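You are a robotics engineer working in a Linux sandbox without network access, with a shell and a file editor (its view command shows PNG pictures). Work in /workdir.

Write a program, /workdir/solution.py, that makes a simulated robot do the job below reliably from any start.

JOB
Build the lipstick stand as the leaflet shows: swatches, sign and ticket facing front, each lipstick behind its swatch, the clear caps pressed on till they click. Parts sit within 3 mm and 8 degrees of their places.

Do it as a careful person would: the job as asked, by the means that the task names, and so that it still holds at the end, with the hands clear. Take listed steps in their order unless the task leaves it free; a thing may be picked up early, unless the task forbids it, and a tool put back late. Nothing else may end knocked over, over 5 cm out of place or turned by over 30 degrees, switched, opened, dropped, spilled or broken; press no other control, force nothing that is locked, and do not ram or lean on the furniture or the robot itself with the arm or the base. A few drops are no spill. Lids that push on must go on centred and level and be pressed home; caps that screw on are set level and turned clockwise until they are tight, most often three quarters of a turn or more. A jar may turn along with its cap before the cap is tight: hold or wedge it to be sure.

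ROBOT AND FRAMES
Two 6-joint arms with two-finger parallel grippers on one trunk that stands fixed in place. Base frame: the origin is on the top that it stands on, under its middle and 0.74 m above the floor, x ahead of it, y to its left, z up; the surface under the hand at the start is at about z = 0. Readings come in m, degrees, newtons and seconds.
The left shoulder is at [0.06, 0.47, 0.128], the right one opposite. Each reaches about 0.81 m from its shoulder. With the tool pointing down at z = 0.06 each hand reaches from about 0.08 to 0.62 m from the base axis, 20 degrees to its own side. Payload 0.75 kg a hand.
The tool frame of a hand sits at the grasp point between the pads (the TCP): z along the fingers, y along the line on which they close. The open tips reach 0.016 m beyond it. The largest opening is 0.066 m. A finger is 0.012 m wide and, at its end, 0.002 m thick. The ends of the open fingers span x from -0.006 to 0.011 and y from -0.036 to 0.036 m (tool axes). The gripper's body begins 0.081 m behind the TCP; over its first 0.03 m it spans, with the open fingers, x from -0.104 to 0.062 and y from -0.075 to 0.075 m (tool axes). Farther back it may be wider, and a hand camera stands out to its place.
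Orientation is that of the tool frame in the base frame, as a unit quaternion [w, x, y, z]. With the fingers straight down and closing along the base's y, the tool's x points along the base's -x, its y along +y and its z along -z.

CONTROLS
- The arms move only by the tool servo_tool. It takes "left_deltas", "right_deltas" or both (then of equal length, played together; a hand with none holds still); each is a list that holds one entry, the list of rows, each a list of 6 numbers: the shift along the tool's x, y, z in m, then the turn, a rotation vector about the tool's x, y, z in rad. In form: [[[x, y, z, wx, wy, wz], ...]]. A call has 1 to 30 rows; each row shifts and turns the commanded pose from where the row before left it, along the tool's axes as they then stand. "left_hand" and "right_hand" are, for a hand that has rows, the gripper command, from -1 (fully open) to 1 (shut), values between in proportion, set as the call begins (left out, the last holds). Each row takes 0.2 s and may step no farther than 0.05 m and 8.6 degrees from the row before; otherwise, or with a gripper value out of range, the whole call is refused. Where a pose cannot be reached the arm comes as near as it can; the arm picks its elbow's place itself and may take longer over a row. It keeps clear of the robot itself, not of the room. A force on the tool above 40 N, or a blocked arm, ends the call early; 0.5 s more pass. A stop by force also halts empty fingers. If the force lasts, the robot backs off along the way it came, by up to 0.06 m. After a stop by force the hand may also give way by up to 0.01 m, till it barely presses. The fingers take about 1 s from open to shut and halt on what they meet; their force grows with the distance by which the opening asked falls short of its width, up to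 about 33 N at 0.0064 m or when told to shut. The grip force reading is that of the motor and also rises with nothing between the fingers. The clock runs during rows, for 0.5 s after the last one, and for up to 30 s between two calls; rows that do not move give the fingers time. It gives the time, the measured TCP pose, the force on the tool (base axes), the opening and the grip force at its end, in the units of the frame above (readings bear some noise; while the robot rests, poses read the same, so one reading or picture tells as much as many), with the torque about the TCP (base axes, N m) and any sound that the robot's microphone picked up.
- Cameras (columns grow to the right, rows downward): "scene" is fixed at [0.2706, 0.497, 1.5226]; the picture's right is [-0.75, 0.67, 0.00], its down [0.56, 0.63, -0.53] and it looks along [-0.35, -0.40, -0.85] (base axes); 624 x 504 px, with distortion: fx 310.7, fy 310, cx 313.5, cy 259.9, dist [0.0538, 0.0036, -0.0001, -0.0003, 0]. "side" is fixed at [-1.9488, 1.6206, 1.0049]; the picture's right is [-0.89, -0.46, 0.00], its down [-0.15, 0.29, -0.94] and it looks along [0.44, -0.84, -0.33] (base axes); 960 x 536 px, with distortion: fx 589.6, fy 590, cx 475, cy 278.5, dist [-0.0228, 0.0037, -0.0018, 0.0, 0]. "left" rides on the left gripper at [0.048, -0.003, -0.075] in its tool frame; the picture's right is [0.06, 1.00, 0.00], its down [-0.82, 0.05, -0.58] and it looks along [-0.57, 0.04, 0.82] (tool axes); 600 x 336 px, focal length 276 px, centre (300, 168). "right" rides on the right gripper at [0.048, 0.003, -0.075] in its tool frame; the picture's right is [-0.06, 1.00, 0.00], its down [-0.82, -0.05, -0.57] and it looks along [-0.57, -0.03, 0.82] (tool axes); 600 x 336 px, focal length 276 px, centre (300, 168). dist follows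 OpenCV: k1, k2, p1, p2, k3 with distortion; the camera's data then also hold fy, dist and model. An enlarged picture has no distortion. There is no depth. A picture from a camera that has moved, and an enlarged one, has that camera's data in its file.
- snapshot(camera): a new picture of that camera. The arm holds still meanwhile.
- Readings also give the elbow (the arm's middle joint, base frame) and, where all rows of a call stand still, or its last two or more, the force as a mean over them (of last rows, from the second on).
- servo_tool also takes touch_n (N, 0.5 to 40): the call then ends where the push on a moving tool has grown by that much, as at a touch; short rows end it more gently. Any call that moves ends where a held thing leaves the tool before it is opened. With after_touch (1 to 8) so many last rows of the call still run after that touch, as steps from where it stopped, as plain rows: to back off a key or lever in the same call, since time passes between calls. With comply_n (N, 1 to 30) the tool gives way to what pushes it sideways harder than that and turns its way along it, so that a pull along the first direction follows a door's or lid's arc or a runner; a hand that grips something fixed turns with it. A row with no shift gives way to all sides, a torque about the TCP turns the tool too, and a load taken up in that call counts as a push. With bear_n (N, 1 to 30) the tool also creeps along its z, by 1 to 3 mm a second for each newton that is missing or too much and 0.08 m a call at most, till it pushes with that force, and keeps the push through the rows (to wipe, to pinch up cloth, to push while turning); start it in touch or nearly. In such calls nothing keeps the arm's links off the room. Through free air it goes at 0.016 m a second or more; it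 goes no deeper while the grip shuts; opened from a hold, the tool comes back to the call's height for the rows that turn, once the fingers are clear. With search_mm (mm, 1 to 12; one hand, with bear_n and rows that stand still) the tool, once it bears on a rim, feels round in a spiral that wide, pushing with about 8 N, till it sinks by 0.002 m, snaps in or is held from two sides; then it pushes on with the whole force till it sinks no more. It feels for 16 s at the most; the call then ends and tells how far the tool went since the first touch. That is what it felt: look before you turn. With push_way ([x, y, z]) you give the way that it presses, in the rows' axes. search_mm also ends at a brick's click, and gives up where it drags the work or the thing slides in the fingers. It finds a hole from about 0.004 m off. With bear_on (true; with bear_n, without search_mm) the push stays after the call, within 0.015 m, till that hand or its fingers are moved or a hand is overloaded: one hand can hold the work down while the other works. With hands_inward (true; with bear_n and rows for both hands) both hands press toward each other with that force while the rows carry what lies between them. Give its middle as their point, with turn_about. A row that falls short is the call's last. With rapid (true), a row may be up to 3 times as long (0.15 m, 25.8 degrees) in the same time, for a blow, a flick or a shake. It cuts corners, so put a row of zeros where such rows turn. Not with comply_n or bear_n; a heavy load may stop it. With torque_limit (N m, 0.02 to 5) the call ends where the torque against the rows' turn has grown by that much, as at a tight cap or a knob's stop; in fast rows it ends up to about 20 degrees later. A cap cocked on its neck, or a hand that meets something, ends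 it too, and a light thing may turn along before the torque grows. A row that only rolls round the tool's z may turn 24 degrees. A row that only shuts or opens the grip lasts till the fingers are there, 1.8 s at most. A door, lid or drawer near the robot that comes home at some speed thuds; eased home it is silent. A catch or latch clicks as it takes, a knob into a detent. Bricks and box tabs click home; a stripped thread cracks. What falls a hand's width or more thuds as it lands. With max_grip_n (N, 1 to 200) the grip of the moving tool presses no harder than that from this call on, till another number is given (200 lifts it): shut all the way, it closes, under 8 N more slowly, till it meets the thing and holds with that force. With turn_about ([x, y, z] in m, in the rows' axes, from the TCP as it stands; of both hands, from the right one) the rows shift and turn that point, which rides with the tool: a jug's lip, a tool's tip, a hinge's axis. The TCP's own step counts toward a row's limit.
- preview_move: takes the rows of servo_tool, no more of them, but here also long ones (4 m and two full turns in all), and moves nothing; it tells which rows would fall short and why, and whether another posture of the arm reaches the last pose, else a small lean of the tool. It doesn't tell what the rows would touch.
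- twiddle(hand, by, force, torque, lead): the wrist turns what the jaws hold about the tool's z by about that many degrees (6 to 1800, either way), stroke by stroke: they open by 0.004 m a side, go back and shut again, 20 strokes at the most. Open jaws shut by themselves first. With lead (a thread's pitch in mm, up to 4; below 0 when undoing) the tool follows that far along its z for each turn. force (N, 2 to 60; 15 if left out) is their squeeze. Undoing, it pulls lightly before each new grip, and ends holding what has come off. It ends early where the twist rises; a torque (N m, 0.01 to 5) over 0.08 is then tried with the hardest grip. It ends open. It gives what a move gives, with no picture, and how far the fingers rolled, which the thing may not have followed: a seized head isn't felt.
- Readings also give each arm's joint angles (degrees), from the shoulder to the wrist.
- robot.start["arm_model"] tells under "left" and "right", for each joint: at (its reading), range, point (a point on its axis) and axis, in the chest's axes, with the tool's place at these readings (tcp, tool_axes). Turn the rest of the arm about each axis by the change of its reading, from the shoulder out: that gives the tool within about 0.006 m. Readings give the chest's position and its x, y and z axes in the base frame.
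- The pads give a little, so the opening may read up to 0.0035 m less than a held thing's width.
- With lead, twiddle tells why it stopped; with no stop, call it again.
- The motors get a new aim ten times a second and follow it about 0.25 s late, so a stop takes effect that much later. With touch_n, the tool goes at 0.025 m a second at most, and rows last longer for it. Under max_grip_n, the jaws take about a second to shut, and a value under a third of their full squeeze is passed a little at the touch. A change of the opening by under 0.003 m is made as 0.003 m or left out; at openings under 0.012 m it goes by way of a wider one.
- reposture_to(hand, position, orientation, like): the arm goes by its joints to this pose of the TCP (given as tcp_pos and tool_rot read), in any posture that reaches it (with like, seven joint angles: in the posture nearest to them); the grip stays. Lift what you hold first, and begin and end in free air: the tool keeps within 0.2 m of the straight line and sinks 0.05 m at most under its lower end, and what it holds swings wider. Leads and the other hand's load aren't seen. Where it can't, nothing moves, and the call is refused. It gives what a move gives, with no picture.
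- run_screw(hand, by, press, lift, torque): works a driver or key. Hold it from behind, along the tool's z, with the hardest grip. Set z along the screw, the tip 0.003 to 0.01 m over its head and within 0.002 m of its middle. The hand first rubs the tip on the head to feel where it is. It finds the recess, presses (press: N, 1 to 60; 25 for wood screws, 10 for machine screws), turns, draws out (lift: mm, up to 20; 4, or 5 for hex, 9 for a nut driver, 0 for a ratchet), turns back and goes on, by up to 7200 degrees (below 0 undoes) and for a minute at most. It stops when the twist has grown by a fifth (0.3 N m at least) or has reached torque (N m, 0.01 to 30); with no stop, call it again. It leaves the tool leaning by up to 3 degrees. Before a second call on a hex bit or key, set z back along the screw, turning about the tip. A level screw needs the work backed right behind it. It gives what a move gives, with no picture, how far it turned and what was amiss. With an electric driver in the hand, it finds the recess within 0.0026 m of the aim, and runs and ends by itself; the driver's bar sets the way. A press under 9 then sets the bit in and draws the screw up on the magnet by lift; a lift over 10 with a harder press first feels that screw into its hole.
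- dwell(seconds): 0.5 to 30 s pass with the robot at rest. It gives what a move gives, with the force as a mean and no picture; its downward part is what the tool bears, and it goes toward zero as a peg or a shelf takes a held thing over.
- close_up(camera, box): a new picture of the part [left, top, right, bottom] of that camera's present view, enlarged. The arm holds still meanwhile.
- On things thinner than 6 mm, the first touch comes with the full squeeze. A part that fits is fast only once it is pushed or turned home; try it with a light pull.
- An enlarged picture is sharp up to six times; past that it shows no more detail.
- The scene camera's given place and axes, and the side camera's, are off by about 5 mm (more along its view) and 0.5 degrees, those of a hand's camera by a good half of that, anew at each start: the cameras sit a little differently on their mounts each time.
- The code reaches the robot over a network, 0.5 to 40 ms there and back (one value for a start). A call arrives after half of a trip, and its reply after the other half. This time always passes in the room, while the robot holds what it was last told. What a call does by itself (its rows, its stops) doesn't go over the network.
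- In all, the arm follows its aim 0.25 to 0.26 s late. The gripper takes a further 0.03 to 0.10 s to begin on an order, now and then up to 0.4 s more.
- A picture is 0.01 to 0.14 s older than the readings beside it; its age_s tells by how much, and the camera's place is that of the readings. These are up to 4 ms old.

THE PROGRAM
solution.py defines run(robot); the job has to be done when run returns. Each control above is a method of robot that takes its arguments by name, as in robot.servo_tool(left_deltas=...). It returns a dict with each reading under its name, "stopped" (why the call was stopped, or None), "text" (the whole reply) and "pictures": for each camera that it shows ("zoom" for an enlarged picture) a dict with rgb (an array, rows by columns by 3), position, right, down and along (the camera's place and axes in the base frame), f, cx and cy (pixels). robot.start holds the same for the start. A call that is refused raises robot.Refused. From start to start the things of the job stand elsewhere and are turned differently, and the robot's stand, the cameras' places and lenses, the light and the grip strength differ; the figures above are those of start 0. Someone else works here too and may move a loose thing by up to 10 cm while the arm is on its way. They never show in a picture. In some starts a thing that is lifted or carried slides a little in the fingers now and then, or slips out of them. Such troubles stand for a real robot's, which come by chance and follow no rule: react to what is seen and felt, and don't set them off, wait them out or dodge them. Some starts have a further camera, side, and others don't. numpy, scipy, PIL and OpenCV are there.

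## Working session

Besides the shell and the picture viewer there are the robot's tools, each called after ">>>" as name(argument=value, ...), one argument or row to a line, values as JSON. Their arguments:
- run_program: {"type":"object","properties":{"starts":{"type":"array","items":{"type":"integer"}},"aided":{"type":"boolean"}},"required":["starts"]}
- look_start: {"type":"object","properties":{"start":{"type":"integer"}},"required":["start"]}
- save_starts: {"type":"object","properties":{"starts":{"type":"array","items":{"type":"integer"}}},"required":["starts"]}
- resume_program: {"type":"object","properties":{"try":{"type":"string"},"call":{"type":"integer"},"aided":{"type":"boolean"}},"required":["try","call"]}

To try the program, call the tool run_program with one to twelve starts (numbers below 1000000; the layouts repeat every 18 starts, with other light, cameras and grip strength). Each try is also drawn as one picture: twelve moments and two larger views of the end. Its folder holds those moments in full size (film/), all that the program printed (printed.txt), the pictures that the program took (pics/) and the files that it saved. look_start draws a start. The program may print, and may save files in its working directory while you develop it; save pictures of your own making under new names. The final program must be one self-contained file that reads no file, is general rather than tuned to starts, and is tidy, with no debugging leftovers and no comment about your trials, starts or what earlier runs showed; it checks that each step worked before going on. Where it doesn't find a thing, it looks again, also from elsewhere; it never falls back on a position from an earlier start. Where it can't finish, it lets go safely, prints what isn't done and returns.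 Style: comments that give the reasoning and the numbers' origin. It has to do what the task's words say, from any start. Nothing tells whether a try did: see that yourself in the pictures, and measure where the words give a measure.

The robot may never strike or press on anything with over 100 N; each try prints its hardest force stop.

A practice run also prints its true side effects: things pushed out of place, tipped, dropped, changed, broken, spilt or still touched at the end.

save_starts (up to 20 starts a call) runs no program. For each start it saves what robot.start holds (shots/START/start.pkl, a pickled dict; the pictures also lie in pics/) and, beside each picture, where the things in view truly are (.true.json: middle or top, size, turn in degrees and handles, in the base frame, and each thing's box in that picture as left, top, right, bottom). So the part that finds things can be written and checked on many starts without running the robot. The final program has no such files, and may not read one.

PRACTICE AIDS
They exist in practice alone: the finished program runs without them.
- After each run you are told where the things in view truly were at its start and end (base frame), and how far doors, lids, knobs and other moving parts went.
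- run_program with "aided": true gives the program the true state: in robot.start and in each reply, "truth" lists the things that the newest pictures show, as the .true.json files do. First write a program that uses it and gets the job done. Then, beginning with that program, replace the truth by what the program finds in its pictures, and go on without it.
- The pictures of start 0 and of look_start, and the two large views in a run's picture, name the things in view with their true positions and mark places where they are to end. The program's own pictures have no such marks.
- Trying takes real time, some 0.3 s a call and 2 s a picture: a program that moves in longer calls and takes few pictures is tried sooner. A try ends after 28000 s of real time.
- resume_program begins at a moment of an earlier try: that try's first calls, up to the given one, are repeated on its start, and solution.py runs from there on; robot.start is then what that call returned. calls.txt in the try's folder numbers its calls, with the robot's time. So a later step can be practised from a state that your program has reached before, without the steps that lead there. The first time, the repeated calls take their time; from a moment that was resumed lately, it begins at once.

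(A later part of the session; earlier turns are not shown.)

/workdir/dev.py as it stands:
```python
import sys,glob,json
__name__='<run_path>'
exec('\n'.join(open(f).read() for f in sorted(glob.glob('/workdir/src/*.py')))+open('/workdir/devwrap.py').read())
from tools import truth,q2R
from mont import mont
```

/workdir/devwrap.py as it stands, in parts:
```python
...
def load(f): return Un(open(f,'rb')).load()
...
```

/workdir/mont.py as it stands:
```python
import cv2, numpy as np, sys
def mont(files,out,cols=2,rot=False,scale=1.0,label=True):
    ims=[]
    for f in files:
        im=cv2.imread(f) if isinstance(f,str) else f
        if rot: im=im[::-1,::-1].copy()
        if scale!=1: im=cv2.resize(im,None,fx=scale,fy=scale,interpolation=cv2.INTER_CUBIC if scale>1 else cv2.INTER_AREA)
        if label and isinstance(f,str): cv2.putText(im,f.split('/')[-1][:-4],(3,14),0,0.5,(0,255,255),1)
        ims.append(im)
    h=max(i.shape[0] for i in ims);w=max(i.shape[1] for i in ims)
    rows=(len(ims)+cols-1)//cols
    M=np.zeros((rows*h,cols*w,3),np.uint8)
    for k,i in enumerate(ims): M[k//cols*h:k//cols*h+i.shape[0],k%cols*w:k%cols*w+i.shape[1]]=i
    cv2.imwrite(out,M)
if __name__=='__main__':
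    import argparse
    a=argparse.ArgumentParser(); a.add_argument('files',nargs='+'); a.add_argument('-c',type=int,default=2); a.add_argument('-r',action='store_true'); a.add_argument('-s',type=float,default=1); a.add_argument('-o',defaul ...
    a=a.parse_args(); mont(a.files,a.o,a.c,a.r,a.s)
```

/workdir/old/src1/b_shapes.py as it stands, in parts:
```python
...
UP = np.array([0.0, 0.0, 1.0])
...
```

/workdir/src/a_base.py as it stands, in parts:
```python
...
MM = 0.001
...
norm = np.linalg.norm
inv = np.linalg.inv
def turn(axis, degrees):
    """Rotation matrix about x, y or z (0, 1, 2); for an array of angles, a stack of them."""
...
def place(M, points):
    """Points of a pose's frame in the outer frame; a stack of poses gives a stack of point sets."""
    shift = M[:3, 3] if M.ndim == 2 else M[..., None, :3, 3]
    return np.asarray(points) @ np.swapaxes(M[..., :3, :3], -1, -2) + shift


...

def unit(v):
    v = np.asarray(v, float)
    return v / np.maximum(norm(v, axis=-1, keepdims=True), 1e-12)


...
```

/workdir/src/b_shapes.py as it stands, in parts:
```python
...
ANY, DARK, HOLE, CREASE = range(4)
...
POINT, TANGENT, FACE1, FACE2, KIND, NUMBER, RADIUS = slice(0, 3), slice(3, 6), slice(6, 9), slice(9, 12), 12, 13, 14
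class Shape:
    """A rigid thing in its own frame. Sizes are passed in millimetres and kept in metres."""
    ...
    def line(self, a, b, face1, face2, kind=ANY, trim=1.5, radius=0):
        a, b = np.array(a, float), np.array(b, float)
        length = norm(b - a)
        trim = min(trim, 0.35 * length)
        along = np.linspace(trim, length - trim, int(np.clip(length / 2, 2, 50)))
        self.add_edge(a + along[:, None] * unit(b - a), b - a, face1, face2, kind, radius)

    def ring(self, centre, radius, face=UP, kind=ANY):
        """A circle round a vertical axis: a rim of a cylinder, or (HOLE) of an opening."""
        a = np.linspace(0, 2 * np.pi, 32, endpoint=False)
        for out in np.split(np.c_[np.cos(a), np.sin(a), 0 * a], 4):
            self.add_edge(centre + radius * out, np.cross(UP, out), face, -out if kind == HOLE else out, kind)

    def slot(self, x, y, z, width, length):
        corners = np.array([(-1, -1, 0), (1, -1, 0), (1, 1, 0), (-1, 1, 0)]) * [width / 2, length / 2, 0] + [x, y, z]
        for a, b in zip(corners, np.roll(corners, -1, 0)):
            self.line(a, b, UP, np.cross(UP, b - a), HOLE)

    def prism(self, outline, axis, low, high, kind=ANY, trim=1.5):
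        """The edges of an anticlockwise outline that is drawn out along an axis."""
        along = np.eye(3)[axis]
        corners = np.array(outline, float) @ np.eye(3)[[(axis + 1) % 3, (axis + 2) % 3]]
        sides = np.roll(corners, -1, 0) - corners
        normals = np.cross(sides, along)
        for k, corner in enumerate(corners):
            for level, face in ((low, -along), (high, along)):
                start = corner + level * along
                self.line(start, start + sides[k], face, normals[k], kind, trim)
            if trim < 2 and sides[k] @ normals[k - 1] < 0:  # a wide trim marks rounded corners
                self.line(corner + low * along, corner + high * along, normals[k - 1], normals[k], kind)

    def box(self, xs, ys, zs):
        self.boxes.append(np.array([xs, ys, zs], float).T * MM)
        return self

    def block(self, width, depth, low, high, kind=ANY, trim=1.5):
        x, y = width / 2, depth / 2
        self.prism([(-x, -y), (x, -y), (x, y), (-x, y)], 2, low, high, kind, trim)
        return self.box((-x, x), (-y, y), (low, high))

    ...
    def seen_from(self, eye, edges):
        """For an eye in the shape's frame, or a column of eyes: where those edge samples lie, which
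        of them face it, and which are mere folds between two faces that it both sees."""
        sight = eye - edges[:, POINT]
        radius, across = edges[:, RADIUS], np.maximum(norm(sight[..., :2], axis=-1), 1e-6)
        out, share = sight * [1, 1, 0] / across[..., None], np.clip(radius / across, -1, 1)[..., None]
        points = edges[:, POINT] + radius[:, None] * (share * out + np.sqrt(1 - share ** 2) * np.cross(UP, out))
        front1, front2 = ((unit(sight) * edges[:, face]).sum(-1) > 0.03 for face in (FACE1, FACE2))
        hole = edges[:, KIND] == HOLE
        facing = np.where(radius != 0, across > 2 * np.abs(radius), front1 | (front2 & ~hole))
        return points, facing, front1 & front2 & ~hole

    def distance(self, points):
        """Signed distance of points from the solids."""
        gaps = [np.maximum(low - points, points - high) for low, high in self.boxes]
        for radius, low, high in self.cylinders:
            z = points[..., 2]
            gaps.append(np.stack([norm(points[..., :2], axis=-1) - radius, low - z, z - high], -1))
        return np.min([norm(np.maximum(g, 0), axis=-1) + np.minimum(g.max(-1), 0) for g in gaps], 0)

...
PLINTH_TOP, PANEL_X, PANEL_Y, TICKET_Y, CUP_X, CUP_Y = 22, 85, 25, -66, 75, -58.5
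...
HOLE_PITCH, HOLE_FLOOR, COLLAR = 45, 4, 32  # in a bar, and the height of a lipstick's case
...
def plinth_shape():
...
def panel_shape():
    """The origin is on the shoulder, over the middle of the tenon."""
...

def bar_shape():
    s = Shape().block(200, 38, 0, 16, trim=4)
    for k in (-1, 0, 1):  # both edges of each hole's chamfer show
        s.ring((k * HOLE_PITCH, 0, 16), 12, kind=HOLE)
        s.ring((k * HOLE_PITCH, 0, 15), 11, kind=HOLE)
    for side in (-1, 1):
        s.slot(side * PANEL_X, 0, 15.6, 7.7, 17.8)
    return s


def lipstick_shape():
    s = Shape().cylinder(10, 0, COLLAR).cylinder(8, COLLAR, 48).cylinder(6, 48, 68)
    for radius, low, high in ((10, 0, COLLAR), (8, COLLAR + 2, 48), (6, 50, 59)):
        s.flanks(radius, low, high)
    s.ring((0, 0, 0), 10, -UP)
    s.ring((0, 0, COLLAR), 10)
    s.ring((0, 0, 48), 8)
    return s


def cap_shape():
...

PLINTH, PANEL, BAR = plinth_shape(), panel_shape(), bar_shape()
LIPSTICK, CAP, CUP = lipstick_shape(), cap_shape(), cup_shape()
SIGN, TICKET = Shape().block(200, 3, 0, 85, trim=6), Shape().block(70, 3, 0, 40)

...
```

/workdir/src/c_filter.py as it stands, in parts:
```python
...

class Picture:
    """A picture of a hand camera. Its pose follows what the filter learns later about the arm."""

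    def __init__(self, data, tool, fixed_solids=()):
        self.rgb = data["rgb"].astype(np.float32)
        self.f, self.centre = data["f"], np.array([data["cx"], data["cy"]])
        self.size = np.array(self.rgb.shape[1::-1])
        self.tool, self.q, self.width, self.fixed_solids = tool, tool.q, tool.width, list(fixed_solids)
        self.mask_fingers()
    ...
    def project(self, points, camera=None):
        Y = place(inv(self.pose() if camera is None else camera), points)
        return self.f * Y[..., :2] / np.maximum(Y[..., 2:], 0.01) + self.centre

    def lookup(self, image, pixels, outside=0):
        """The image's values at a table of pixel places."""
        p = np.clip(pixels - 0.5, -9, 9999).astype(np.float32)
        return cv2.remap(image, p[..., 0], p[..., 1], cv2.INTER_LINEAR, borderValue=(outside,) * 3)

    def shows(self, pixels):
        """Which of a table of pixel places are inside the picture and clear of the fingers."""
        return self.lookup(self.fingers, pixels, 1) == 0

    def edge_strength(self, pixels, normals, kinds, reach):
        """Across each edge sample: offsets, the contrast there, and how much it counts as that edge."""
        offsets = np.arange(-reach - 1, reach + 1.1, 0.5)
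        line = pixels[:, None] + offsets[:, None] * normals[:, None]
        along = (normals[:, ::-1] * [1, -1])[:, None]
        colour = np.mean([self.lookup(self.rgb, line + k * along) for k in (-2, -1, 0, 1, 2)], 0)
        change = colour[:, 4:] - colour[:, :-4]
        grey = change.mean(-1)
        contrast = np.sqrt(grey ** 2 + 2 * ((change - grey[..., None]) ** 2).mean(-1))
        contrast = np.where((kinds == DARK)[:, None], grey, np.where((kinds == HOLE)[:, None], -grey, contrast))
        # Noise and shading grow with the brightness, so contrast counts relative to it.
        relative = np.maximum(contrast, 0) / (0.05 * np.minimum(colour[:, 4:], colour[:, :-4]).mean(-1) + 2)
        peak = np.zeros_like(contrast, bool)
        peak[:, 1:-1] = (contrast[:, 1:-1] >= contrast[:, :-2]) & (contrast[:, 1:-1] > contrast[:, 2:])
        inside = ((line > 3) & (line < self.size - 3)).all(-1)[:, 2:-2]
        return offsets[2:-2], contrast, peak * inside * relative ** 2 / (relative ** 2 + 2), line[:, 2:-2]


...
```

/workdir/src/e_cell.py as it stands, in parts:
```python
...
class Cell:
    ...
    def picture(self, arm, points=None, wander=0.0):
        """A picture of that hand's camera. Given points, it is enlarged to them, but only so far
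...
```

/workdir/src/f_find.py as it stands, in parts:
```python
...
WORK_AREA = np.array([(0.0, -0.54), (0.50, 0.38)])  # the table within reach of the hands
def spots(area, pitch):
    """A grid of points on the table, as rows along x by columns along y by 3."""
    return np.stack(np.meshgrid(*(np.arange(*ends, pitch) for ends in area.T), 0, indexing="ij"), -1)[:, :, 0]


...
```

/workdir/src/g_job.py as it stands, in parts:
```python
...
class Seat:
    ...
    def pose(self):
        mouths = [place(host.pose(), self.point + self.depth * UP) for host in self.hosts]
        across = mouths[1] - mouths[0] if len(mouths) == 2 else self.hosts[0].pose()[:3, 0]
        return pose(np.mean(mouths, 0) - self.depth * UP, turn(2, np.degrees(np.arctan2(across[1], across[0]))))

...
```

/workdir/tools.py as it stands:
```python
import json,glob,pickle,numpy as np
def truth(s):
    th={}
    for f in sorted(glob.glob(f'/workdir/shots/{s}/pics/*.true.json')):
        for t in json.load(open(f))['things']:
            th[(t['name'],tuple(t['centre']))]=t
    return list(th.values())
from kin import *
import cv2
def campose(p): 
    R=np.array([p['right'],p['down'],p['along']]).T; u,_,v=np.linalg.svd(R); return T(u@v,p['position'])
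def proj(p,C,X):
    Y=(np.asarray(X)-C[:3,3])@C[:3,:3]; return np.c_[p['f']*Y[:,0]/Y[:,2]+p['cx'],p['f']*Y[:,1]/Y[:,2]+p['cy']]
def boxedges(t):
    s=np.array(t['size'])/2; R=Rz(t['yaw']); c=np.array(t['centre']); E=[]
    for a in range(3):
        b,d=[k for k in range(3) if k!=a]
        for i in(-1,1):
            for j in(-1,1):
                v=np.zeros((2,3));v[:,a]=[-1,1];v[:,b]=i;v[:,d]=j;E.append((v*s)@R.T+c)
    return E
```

View /workdir/tmp/m.png

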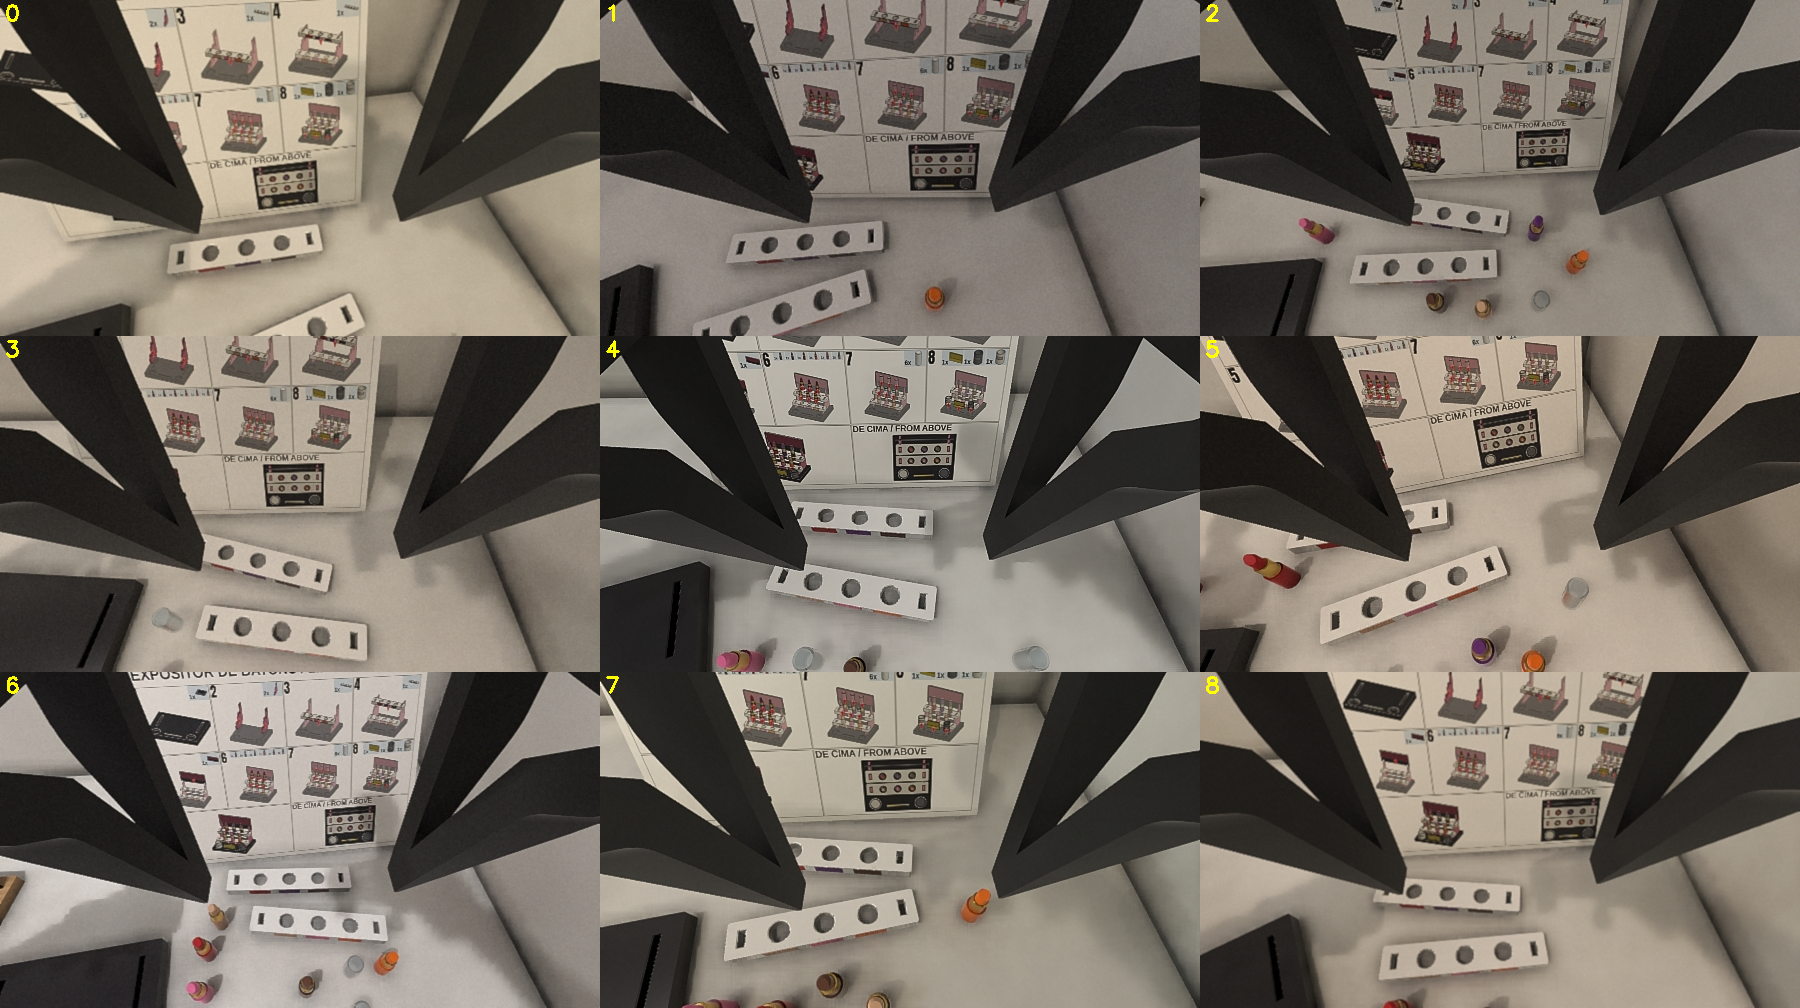

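```bash
cd /workdir && python -c "
import cv2
from mont import mont
a=cv2.imread('runs/019_start3/film/00_0s.png');b=cv2.imread('runs/019_start3/film/11_124s.png');print(a.shape)
mont([a,b],'tmp/m.png',2)"; cat runs/019_start3/calls.txt | head -8
```

```text
(400, 640, 3)
1 1.4 s reposture_to
2 2.1 s reposture_to
3 8.7 s servo_tool
4 10.1 s servo_tool
5 12.4 s servo_tool
6 13.8 s servo_tool
7 13.8 s snapshot
8 16.0 s servo_tool
```

View /workdir/tmp/m.png

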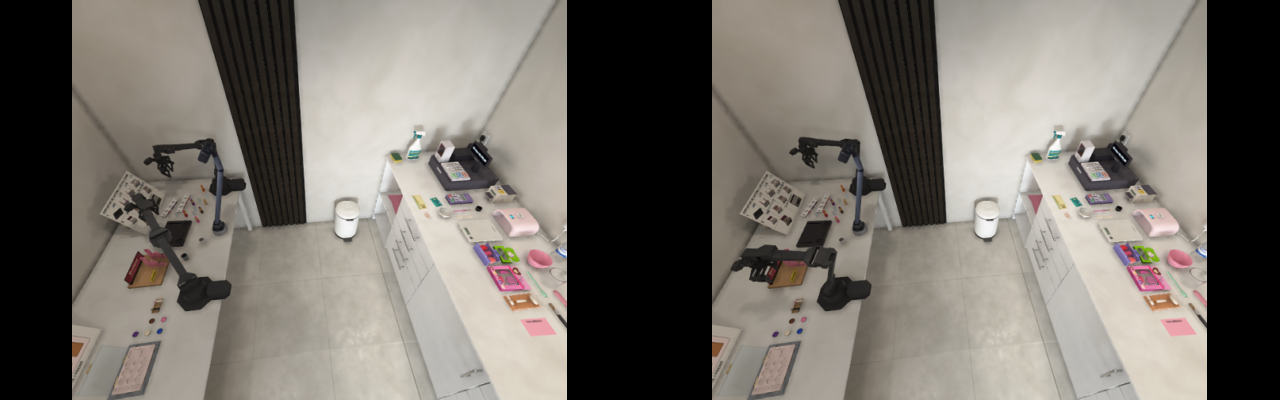

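```bash
cd /workdir
cat > v5.py <<'E'
from dev import *
s=int(sys.argv[1])
ims=[]
for s in range(6):
  c,pics,T=load(f'runs/019_start{s}/survey.pkl')
  for t in truth(s):
    k=t['name'].split()[-1]
    if k not in sys.argv[2:]: continue
    M=pose([*t['centre'][:2],t['foot_top_z'][0]],turn(2,t['yaw'])); w=t['size'][0]/2+.008; h=t['size'][2]
    for side in (-1,1):
      X,Z=np.meshgrid(np.arange(-w,w,.00033),np.arange(h+.008,-.005,-.00033))
      P=place(M,np.stack([X,0*X+side*t['size'][1]/2,Z],-1).reshape(-1,3))
      def q(p):
        e=place(inv(M),p.pose()[:3,3]); return p.shows(p.project(P[::50])[None]).mean()**3*side*e[1]/norm(e)**3
      p=max(pics,key=q)
      im=p.lookup(p.rgb,p.project(P).reshape(*X.shape,2)).astype('u1')[...,::-1]
      if side<0 or k!='bar': ims.append(im)
mont(ims,'tmp/m.png',2 if k!='x' and 'ticket' not in sys.argv else 4)
E
python v5.py 0 bar
```

```text
(no output)
```

View /workdir/tmp/m.png

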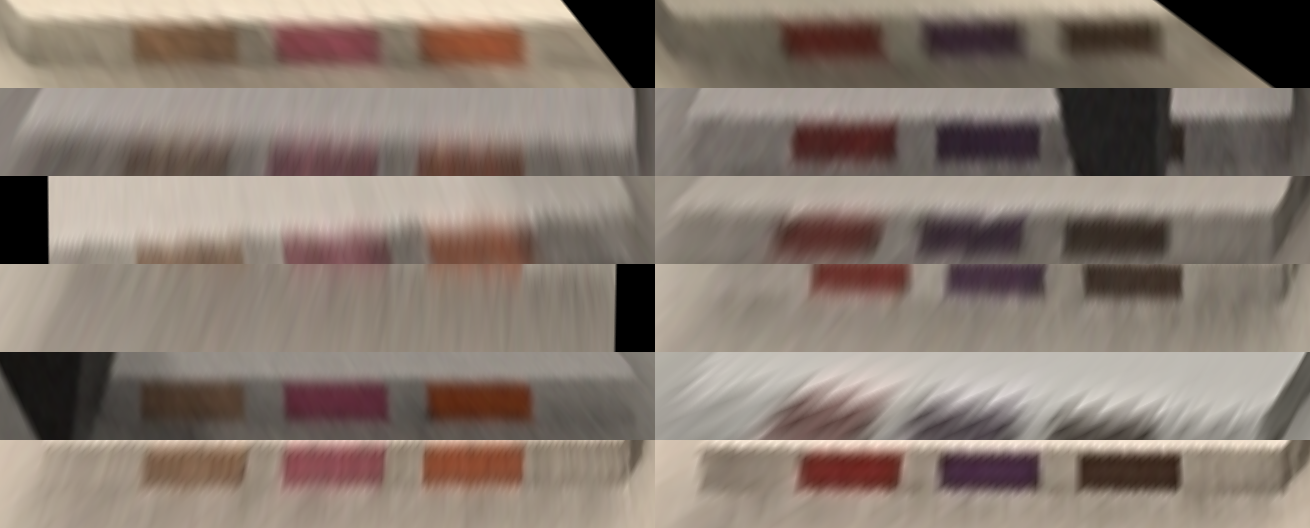

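```bash
cd /workdir && python - <<'E'
s=open('src/b_shapes.py').read()
old=s[s.index('def bar_shape():'):s.index('def lipstick_shape():')]
new='''def bar_shape():
    s = Shape().block(200, 38, 0, 16, trim=4)
    for x in (-HOLE_PITCH, 0, HOLE_PITCH):
        s.ring((x, 0, 15.7), 11.3, kind=HOLE)
        s.imprint((x - 16.5, x + 16.5), -19, (2, 14))
    for side in (-1, 1):
        s.slot(side * PANEL_X, 0, 15.6, 7.7, 17.8)
    return s


def sign_shape():
    """Its two slits straddle the panels' posts."""
    s = Shape().box((-100, 100), (-1.5, 1.5), (0, 85))
    slit = [(side * PANEL_X + dx, z) for side in (1, -1) for dx, z in ((3.75, 0), (3.75, 10), (-3.75, 10), (-3.75, 0))]
    s.prism([(z, x) for x, z in [(-100, 85), (100, 85), (100, 0), *slit, (-100, 0)]][::-1], 1, -1.5, 1.5)
    s.imprint((-94, 94), -1.5, (22, 79))
    return s


'''
s=s.replace(old,new)
s=s.replace('''    def prism(self,''','''    def imprint(self, xs, y, zs):
        """A printed rectangle on a face that looks to the front."""
        corners = np.array([(xs[0], y, zs[0]), (xs[1], y, zs[0]), (xs[1], y, zs[1]), (xs[0], y, zs[1])])
        for a, b in zip(corners, np.roll(corners, -1, 0)):
            self.line(a, b, (0, -1, 0), 0 * UP)

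    def prism(self,''')
s=s.replace('''PLINTH, PANEL, BAR = plinth_shape(), panel_shape(), bar_shape()''','''PLINTH, PANEL, BAR, SIGN = plinth_shape(), panel_shape(), bar_shape(), sign_shape()''')
s=s.replace('''SIGN, TICKET = Shape().block(200, 3, 0, 85, trim=6), Shape().block(70, 3, 0, 40)''','''TICKET = Shape().block(70, 3, 0, 40)''')
open('src/b_shapes.py','w').write(s)
E
python - <<'E'
import os; os.chdir('/workdir')
import sys; sys.path.insert(0,'.')
from dev import *
e=SIGN.edges
for n in np.unique(e[:,NUMBER]):
    r=e[e[:,NUMBER]==n]; print(r[0,POINT]*1000,r[-1,POINT]*1000,r[0,FACE1],r[0,FACE2])
E
cd /workdir; python v5.py 0 sign; cp tmp/m.png tmp/m1.png; python v5.py 0 ticket; python mont.py tmp/m1.png tmp/m.png -c 1 -s 0.7 -o tmp/m2.png
```

```text
[-98.5  -1.5   0. ] [-90.25  -1.5    0.  ] [-0. -1. -0.] [0. 0. 1.]
[-98.5   1.5   0. ] [-90.25   1.5    0.  ] [0. 1. 0.] [0. 0. 1.]
[-88.75  -1.5    1.5 ] [-88.75  -1.5    8.5 ] [-0. -1. -0.] [-1.  0.  0.]
[-88.75   1.5    1.5 ] [-88.75   1.5    8.5 ] [0. 1. 0.] [-1.  0.  0.]
[-87.25  -1.5   10.  ] [-82.75  -1.5   10.  ] [-0. -1. -0.] [0. 0. 1.]
[-87.25   1.5   10.  ] [-82.75   1.5   10.  ] [0. 1. 0.] [0. 0. 1.]
[-88.75  -0.45  10.  ] [-88.75   0.45  10.  ] [-1.  0.  0.] [0. 0. 1.]
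[-81.25  -1.5    8.5 ] [-81.25  -1.5    1.5 ] [-0. -1. -0.] [ 1. -0.  0.]
[-81.25   1.5    8.5 ] [-81.25   1.5    1.5 ] [0. 1. 0.] [ 1. -0.  0.]
[-81.25  -0.45  10.  ] [-81.25   0.45  10.  ] [0. 0. 1.] [ 1. -0.  0.]
[-79.75  -1.5    0.  ] [79.75 -1.5   0.  ] [-0. -1. -0.] [0. 0. 1.]
[-79.75   1.5    0.  ] [79.75  1.5   0.  ] [0. 1. 0.] [0. 0. 1.]
[81.25 -1.5   1.5 ] [81.25 -1.5   8.5 ] [-0. -1. -0.] [-1.  0.  0.]
[81.25  1.5   1.5 ] [81.25  1.5   8.5 ] [0. 1. 0.] [-1.  0.  0.]
[82.75 -1.5  10.  ] [87.25 -1.5  10.  ] [-0. -1. -0.] [0. 0. 1.]
[82.75  1.5  10.  ] [87.25  1.5  10.  ] [0. 1. 0.] [0. 0. 1.]
[81.25 -0.45 10.  ] [81.25  0.45 10.  ] [-1.  0.  0.] [0. 0. 1.]
[88.75 -1.5   8.5 ] [88.75 -1.5   1.5 ] [-0. -1. -0.] [ 1. -0.  0.]
[88.75  1.5   8.5 ] [88.75  1.5   1.5 ] [0. 1. 0.] [ 1. -0.  0.]
[88.75 -0.45 10.  ] [88.75  0.45 10.  ] [0. 0. 1.] [ 1. -0.  0.]
[90.25 -1.5   0.  ] [98.5 -1.5  0. ] [-0. -1. -0.] [0. 0. 1.]
[90.25  1.5   0.  ] [98.5  1.5  0. ] [0. 1. 0.] [0. 0. 1.]
[100.   -1.5   1.5] [100.   -1.5  83.5] [-0. -1. -0.] [-1.  0.  0.]
[100.    1.5   1.5] [100.    1.5  83.5] [0. 1. 0.] [-1.  0.  0.]
[98.5 -1.5 85. ] [-98.5  -1.5  85. ] [-0. -1. -0.] [ 0.  0. -1.]
[98.5  1.5 85. ] [-98.5   1.5  85. ] [0. 1. 0.] [ 0.  0. -1.]
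[-100.    -1.5   83.5] [-100.    -1.5    1.5] [-0. -1. -0.] [ 1. -0.  0.]
[-100.     1.5   83.5] [-100.     1.5    1.5] [0. 1. 0.] [ 1. -0.  0.]
[-92.5  -1.5  22. ] [92.5 -1.5 22. ] [ 0. -1.  0.] [0. 0. 0.]
[94.  -1.5 23.5] [94.  -1.5 77.5] [ 0. -1.  0.] [0. 0. 0.]
[92.5 -1.5 79. ] [-92.5  -1.5  79. ] [ 0. -1.  0.] [0. 0. 0.]
[-94.   -1.5  77.5] [-94.   -1.5  23.5] [ 0. -1.  0.] [0. 0. 0.]
```

View /workdir/tmp/m.png

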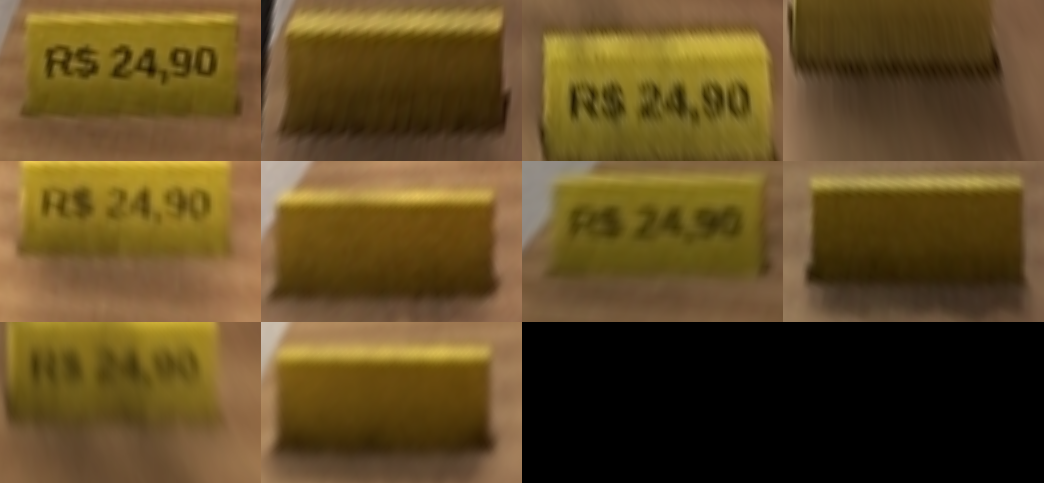

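```bash
cd /workdir && sed -i 's/(-100, 0)\]\]\[::-1\], 1, -1.5, 1.5)/(-100, 0)]], 1, -1.5, 1.5)/' src/b_shapes.py && python - <<'E'
s=open('src/c_filter.py').read()
s=s.replace('''    def edge_strength(self, pixels''','''    def grain(self, blur):
        """How the edges within about that many pixels run, as the cosine and sine of twice their
        angle, so that edges of all ways cancel; and, as a third layer, where the room is in view."""
        smooth = cv2.GaussianBlur(np.log(self.rgb + 40), (0, 0), 0.8)
        smooth = 2 * smooth - smooth.mean(-1, keepdims=True)  # a change of hue counts twice
        dx, dy = (cv2.Sobel(smooth, -1, *way, scale=1 / 8) for way in ((1, 0), (0, 1)))
        power = (dx * dx + dy * dy).mean(-1, keepdims=True)
        ridge = (power / cv2.dilate(power + 1e-9, np.ones((3, 3)))[..., None]) ** 2
        ways = np.dstack([(dx * dx - dy * dy).mean(-1), (2 * dx * dy).mean(-1)]) * ridge / (power + FAINT ** 2)
        free = (self.fingers == 0)[..., None]
        ways = cv2.GaussianBlur(ways * free, (0, 0), blur) * 2 * blur
        return np.dstack([ways / np.sqrt(1 + (ways ** 2).sum(-1, keepdims=True)), free])

    def edge_strength(self, pixels''')
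s=s.replace('''class Picture:''','''FAINT = 0.02  # the change of log brightness per pixel at a clear cap's outline


class Picture:''')
open('src/c_filter.py','w').write(s)
E
cat > f1.py <<'E'
from dev import *
def votes(picture, shape, edges, poses, blur):
    C = (inv(picture.pose()) @ poses).astype(np.float32)
    middle = C[:, :3, :3] @ np.mean(shape.bounds, 0) + C[:, :3, 3]
    pix = picture.project(middle, np.eye(4))
    near = np.flatnonzero(((pix > -10) & (pix < picture.size + 10)).all(1) & (norm(middle, axis=1) < 0.55))
    total, count = np.zeros((2, len(poses)))
    grain = picture.grain(blur)
    edges=edges.astype(np.float32)
    for chunk in np.array_split(near, len(near) // 4000 + 1) if len(near) else ():
        c = C[chunk]
        eyes = -np.einsum("nji,nj->ni", c[:, :3, :3], c[:, :3, 3])[:, None]
        points, facing, crease = shape.seen_from(eyes, edges)
        Y, T = place(c, points), edges[:, TANGENT] @ np.swapaxes(c[:, :3, :3], 1, 2)
        uv = Y[..., :2] / np.maximum(Y[..., 2:], 0.01)
        tx, ty = np.moveaxis(T[..., :2] - uv * T[..., 2:], -1, 0)
        field = picture.lookup(grain, picture.f * uv + picture.centre)
        weight = facing * np.where(crease, 0.3, 1) * field[..., 2]
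        total[chunk] = (weight * (field[..., 0] * (ty * ty - tx * tx) - field[..., 1] * 2 * tx * ty) / (tx * tx + ty * ty + 1e-9)).mean(1)
        count[chunk] = weight.mean(1)
    return total, count
def scores(pictures, shape, sunk, poses, blur, samples):
    edges = shape.edges[shape.edges[:, 2] > sunk]
    edges = edges[np.random.default_rng(0).permutation(len(edges))[:samples]]
    total, count = sum(np.array(votes(p, shape, edges, poses, blur)) for p in pictures)
    return total / (count + 0.5)
def candidates(pictures, shape, rest, yaws, area, sunk=-1, most=30):
    size = np.ptp(shape.bounds, axis=0).max()
    pitch = 4 * MM + 0.025 * size
    grid = spots(area, pitch).reshape(-1, 3)
    swing = np.degrees(2.2 * pitch / size)
    yaws = np.arange(*yaws, swing) if yaws[1] > yaws[0] else yaws[:1]
    sc = np.array([scores(pictures, shape, sunk, pose(grid, turn(2, yaw)) @ rest, 600*pitch, 16) for yaw in yaws])
    best = np.argsort(-sc.ravel())[:sc.size // 25]
    X = np.c_[grid[best % len(grid), :2], np.array(yaws)[best // len(grid)]]
    def poses(X): return pose(X * [1, 1, 0], turn(2, X[:, 2])) @ rest
    sc = scores(pictures, shape, sunk, poses(X), 600*pitch, 60)
    peaks = []
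    X = X[np.argsort(-sc)]
    while len(X) and len(peaks) < most:
        peaks.append(X[0])
        X = X[(norm(X[:, :2] - X[0, :2], axis=1) > 2.5 * pitch) | (np.abs(X[:, 2] - X[0, 2]) > 3 * swing)]
    X = np.array(peaks); rng = np.random.default_rng(0)
    for share in (0.6, 0.35, 0.2):
        tries = X[:, None] + rng.standard_normal((1, 40, 3)) * share * [pitch, pitch, swing * (len(yaws) > 1)]
        sc = scores(pictures, shape, sunk, poses(tries.reshape(-1, 3)), 2.5, 120).reshape(len(X), -1)
        X = tries[np.arange(len(X)), sc.argmax(1)]
    o = np.argsort(-sc.max(1))
    return X[o], sc.max(1)[o], poses(X[o])
SPEC=dict(plinth=(PLINTH,pose(),(-180,0),-1),bar=(BAR,pose(),(-180,0),-1),panel=(PANEL,pose((0,0,.018)),(-180,0),0),sign=(SIGN,pose((0,0,.004)),(-180,0),.014),ticket=(TICKET,pose((0,0,.008)),(-180,0),.01),
  lipstick=(LIPSTICK,pose(),(0,0),-1),cup=(CUP,pose(),(0,0),-1),cap=(CAP,pose(),(0,0),-1))
if sys.argv[0]=='f1.py':
  for s in map(int,sys.argv[1].split(',')):
    c,pics,T=load(f'runs/019_start{s}/survey.pkl')
    for k in sys.argv[2:]:
        sh,rest,yaws,sunk=SPEC[k]; t=time.time()
        X,sc,M=candidates(pics,sh,rest,yaws,WORK_AREA,sunk)
        tr=np.array([[*t_['centre'][:2],t_['yaw']] for t_ in truth(s) if t_['name'].split()[-1]==k]).reshape(-1,3)
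        out=[]
        for x,v in list(zip(X,sc))[:dict(lipstick=9,cap=16).get(k,5)]:
            d=norm(tr[:,:2]-x[:2],axis=1).min()*1000 if len(tr) else 999
            out.append(f'{v:.2f}'+(f'[{d:.0f}]' if d<15 else f'({x[0]:.2f},{x[1]:.2f})'))
        print(s,k,f'{time.time()-t:.0f}s',' '.join(out))
E
python f1.py 0,3 bar panel sign ticket lipstick cup cap
```

```text
0 bar 45s 0.60[2] 0.57[4] 0.55[2] 0.49(0.28,-0.21) 0.41[9]
0 panel 37s 0.45[1] 0.42[0] 0.33(0.46,-0.27) 0.32(0.46,-0.28) 0.31(0.46,-0.24)
0 sign 50s 0.54[2] 0.39(0.32,0.36) 0.38(0.41,0.31) 0.38(0.33,0.36) 0.37[12]
0 ticket 42s 0.53(0.29,0.34) 0.44(0.46,-0.30) 0.43(0.46,-0.26) 0.42(0.48,-0.30) 0.41(0.46,-0.27)
0 lipstick 7s 0.49[1] 0.42[1] 0.41[1] 0.40[2] 0.39[2] 0.35[2] 0.33(0.21,-0.13) 0.30(0.12,-0.24) 0.28(0.47,-0.29)
0 cup 7s 0.64[0] 0.64[1] 0.55[1] 0.26(0.49,-0.31) 0.23(0.44,-0.28)
0 cap 7s 0.51(0.21,-0.13) 0.50(0.24,-0.43) 0.46(0.12,-0.24) 0.44(0.13,-0.09) 0.43(0.10,-0.34) 0.43(0.22,-0.29) 0.43(0.22,-0.23) 0.41(0.10,-0.29) 0.38(0.10,-0.18) 0.37(0.05,-0.26) 0.37(0.02,-0.15) 0.36(0.14,-0.18) 0.31(0.47,-0.29) 0.31(0.47,-0.29) 0.29(0.47,-0.27) 0.29(0.47,-0.27)
3 bar 42s 0.57[3] 0.52[5] 0.45(0.34,-0.26) 0.43[13] 0.42(0.33,-0.35)
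3 panel 39s 0.43[5] 0.41[6] 0.29(0.09,-0.41) 0.28(0.09,-0.41) 0.26(0.04,-0.41)
3 sign 44s 0.46[10] 0.37[14] 0.36(0.40,0.36) 0.34(0.39,0.36) 0.32(0.42,0.36)
3 ticket 34s 0.54[7] 0.45(0.03,-0.41) 0.44(0.04,-0.41) 0.44(0.04,-0.41) 0.44(0.04,-0.41)
3 lipstick 6s 0.46[4] 0.44[3] 0.44[4] 0.43[5] 0.43[3] 0.42[3] 0.40[3] 0.31(0.21,-0.31) 0.30(0.23,-0.22)
3 cup 7s 0.62[4] 0.51[4] 0.23(0.21,-0.45) 0.23(0.21,-0.45) 0.23(0.00,-0.52)
3 cap 6s 0.48(0.21,-0.44) 0.46(0.10,-0.33) 0.45(0.18,-0.10) 0.45(0.22,-0.17) 0.45(0.21,-0.31) 0.45(0.26,-0.29) 0.45(0.26,-0.29) 0.45(0.23,-0.22) 0.43(0.10,-0.33) 0.43(0.17,-0.19) 0.42(0.28,-0.17) 0.42(0.28,-0.17) 0.40(0.16,-0.28) 0.33[4] 0.29(0.22,-0.21) 0.27(0.22,-0.46)
```

```bash
cd /workdir && python - <<'E'
s=open('src/c_filter.py').read()
s=s.replace('''    def grain(self, blur):''','''    @functools.lru_cache(maxsize=24)
    def grain(self, blur):''')
open('src/c_filter.py','w').write(s)
E
cat > f2.py <<'E'
import sys; sys.argv=['x']
exec(open('f1.py').read())
import cProfile,pstats
c,pics,T=load(f'runs/019_start0/survey.pkl')
sh,rest,yaws,sunk=SPEC['bar']
cProfile.runctx('candidates(pics,sh,rest,yaws,WORK_AREA,sunk)',globals(),globals(),'tmp/prof')
pstats.Stats('tmp/prof').sort_stats('tottime').print_stats(12)
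E
python f2.py | tail -22 | cut -c1-150
```

```text
Sun Jan  3 05:41:28 2027    tmp/prof

         241904 function calls (241901 primitive calls) in 19.891 seconds

   Ordered by: internal time
   List reduced from 166 to 12 due to restriction <12>

   ncalls  tottime  percall  cumtime  percall filename:lineno(function)
     6753    4.518    0.001    4.518    0.001 {method 'reduce' of 'numpy.ufunc' objects}
      648    3.571    0.006   19.494    0.030 <string>:2(votes)
      656    3.175    0.005   10.424    0.016 <string>:236(seen_from)
      656    1.524    0.002    1.524    0.002 {remap}
     1304    0.664    0.001    0.682    0.001 <string>:59(place)
     1968    0.597    0.000    4.543    0.002 <string>:243(<genexpr>)
     1312    0.549    0.000    2.531    0.002 <string>:69(unit)
     4560    0.525    0.000    0.525    0.000 {method 'astype' of 'numpy.ndarray' objects}
       36    0.520    0.014    1.764    0.049 <string>:649(grain)
      684    0.300    0.000   19.813    0.029 <string>:25(<genexpr>)
```

```bash
cd /workdir && python - <<'E'
s=open('src/b_shapes.py').read()
old=s[s.index("        sight = eye - edges[:, POINT]"):s.index("    def distance(self, points):")]
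new='''        sight, radius, hole = eye - edges[:, POINT], edges[:, RADIUS], edges[:, KIND] == HOLE
        grazing = 0.03 * np.sqrt(dot(sight, sight))
        front1, front2 = (dot(sight, edges[:, face]) > grazing for face in (FACE1, FACE2))
        points, facing = np.broadcast_to(edges[:, POINT], sight.shape), front1 | (front2 & ~hole)
        if radius.any():
            x, y = sight[..., 0], sight[..., 1]
            angle = np.arctan2(y, x) + np.arccos(np.clip(radius / (np.hypot(x, y) + 1e-9), -1, 1))
            points = points + radius[:, None] * np.stack([np.cos(angle), np.sin(angle), 0 * x], -1)
            facing = np.where(radius != 0, np.hypot(x, y) > 2 * np.abs(radius), facing)
        return points, facing, front1 & front2 & ~hole

'''
s=s.replace(old,new)
open('src/b_shapes.py','w').write(s)
s=open('src/a_base.py').read()
s=s.replace('''def unit(v):
    v = np.asarray(v, float)
    return v / np.maximum(norm(v, axis=-1, keepdims=True), 1e-12)
''','''def dot(a, b):
    return np.einsum("...i,...i->...", a, b)


def unit(v):
    v = np.asarray(v, float)
    return v / np.sqrt(dot(v, v) + 1e-24)[..., None]
''')
open('src/a_base.py','w').write(s)
E
python f2.py | tail -18 | cut -c1-150 | head -10
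```

```text
   Ordered by: internal time
   List reduced from 165 to 12 due to restriction <12>

   ncalls  tottime  percall  cumtime  percall filename:lineno(function)
      648    2.761    0.004    8.698    0.013 <string>:2(votes)
      656    1.170    0.002    1.170    0.002 {remap}
     4129    0.971    0.000    0.971    0.000 {method 'reduce' of 'numpy.ufunc' objects}
     2624    0.644    0.000    0.644    0.000 {built-in method numpy._core._multiarray_umath.c_einsum}
     1304    0.618    0.000    0.626    0.000 <string>:59(place)
      656    0.529    0.001    1.213    0.002 <string>:240(seen_from)
```

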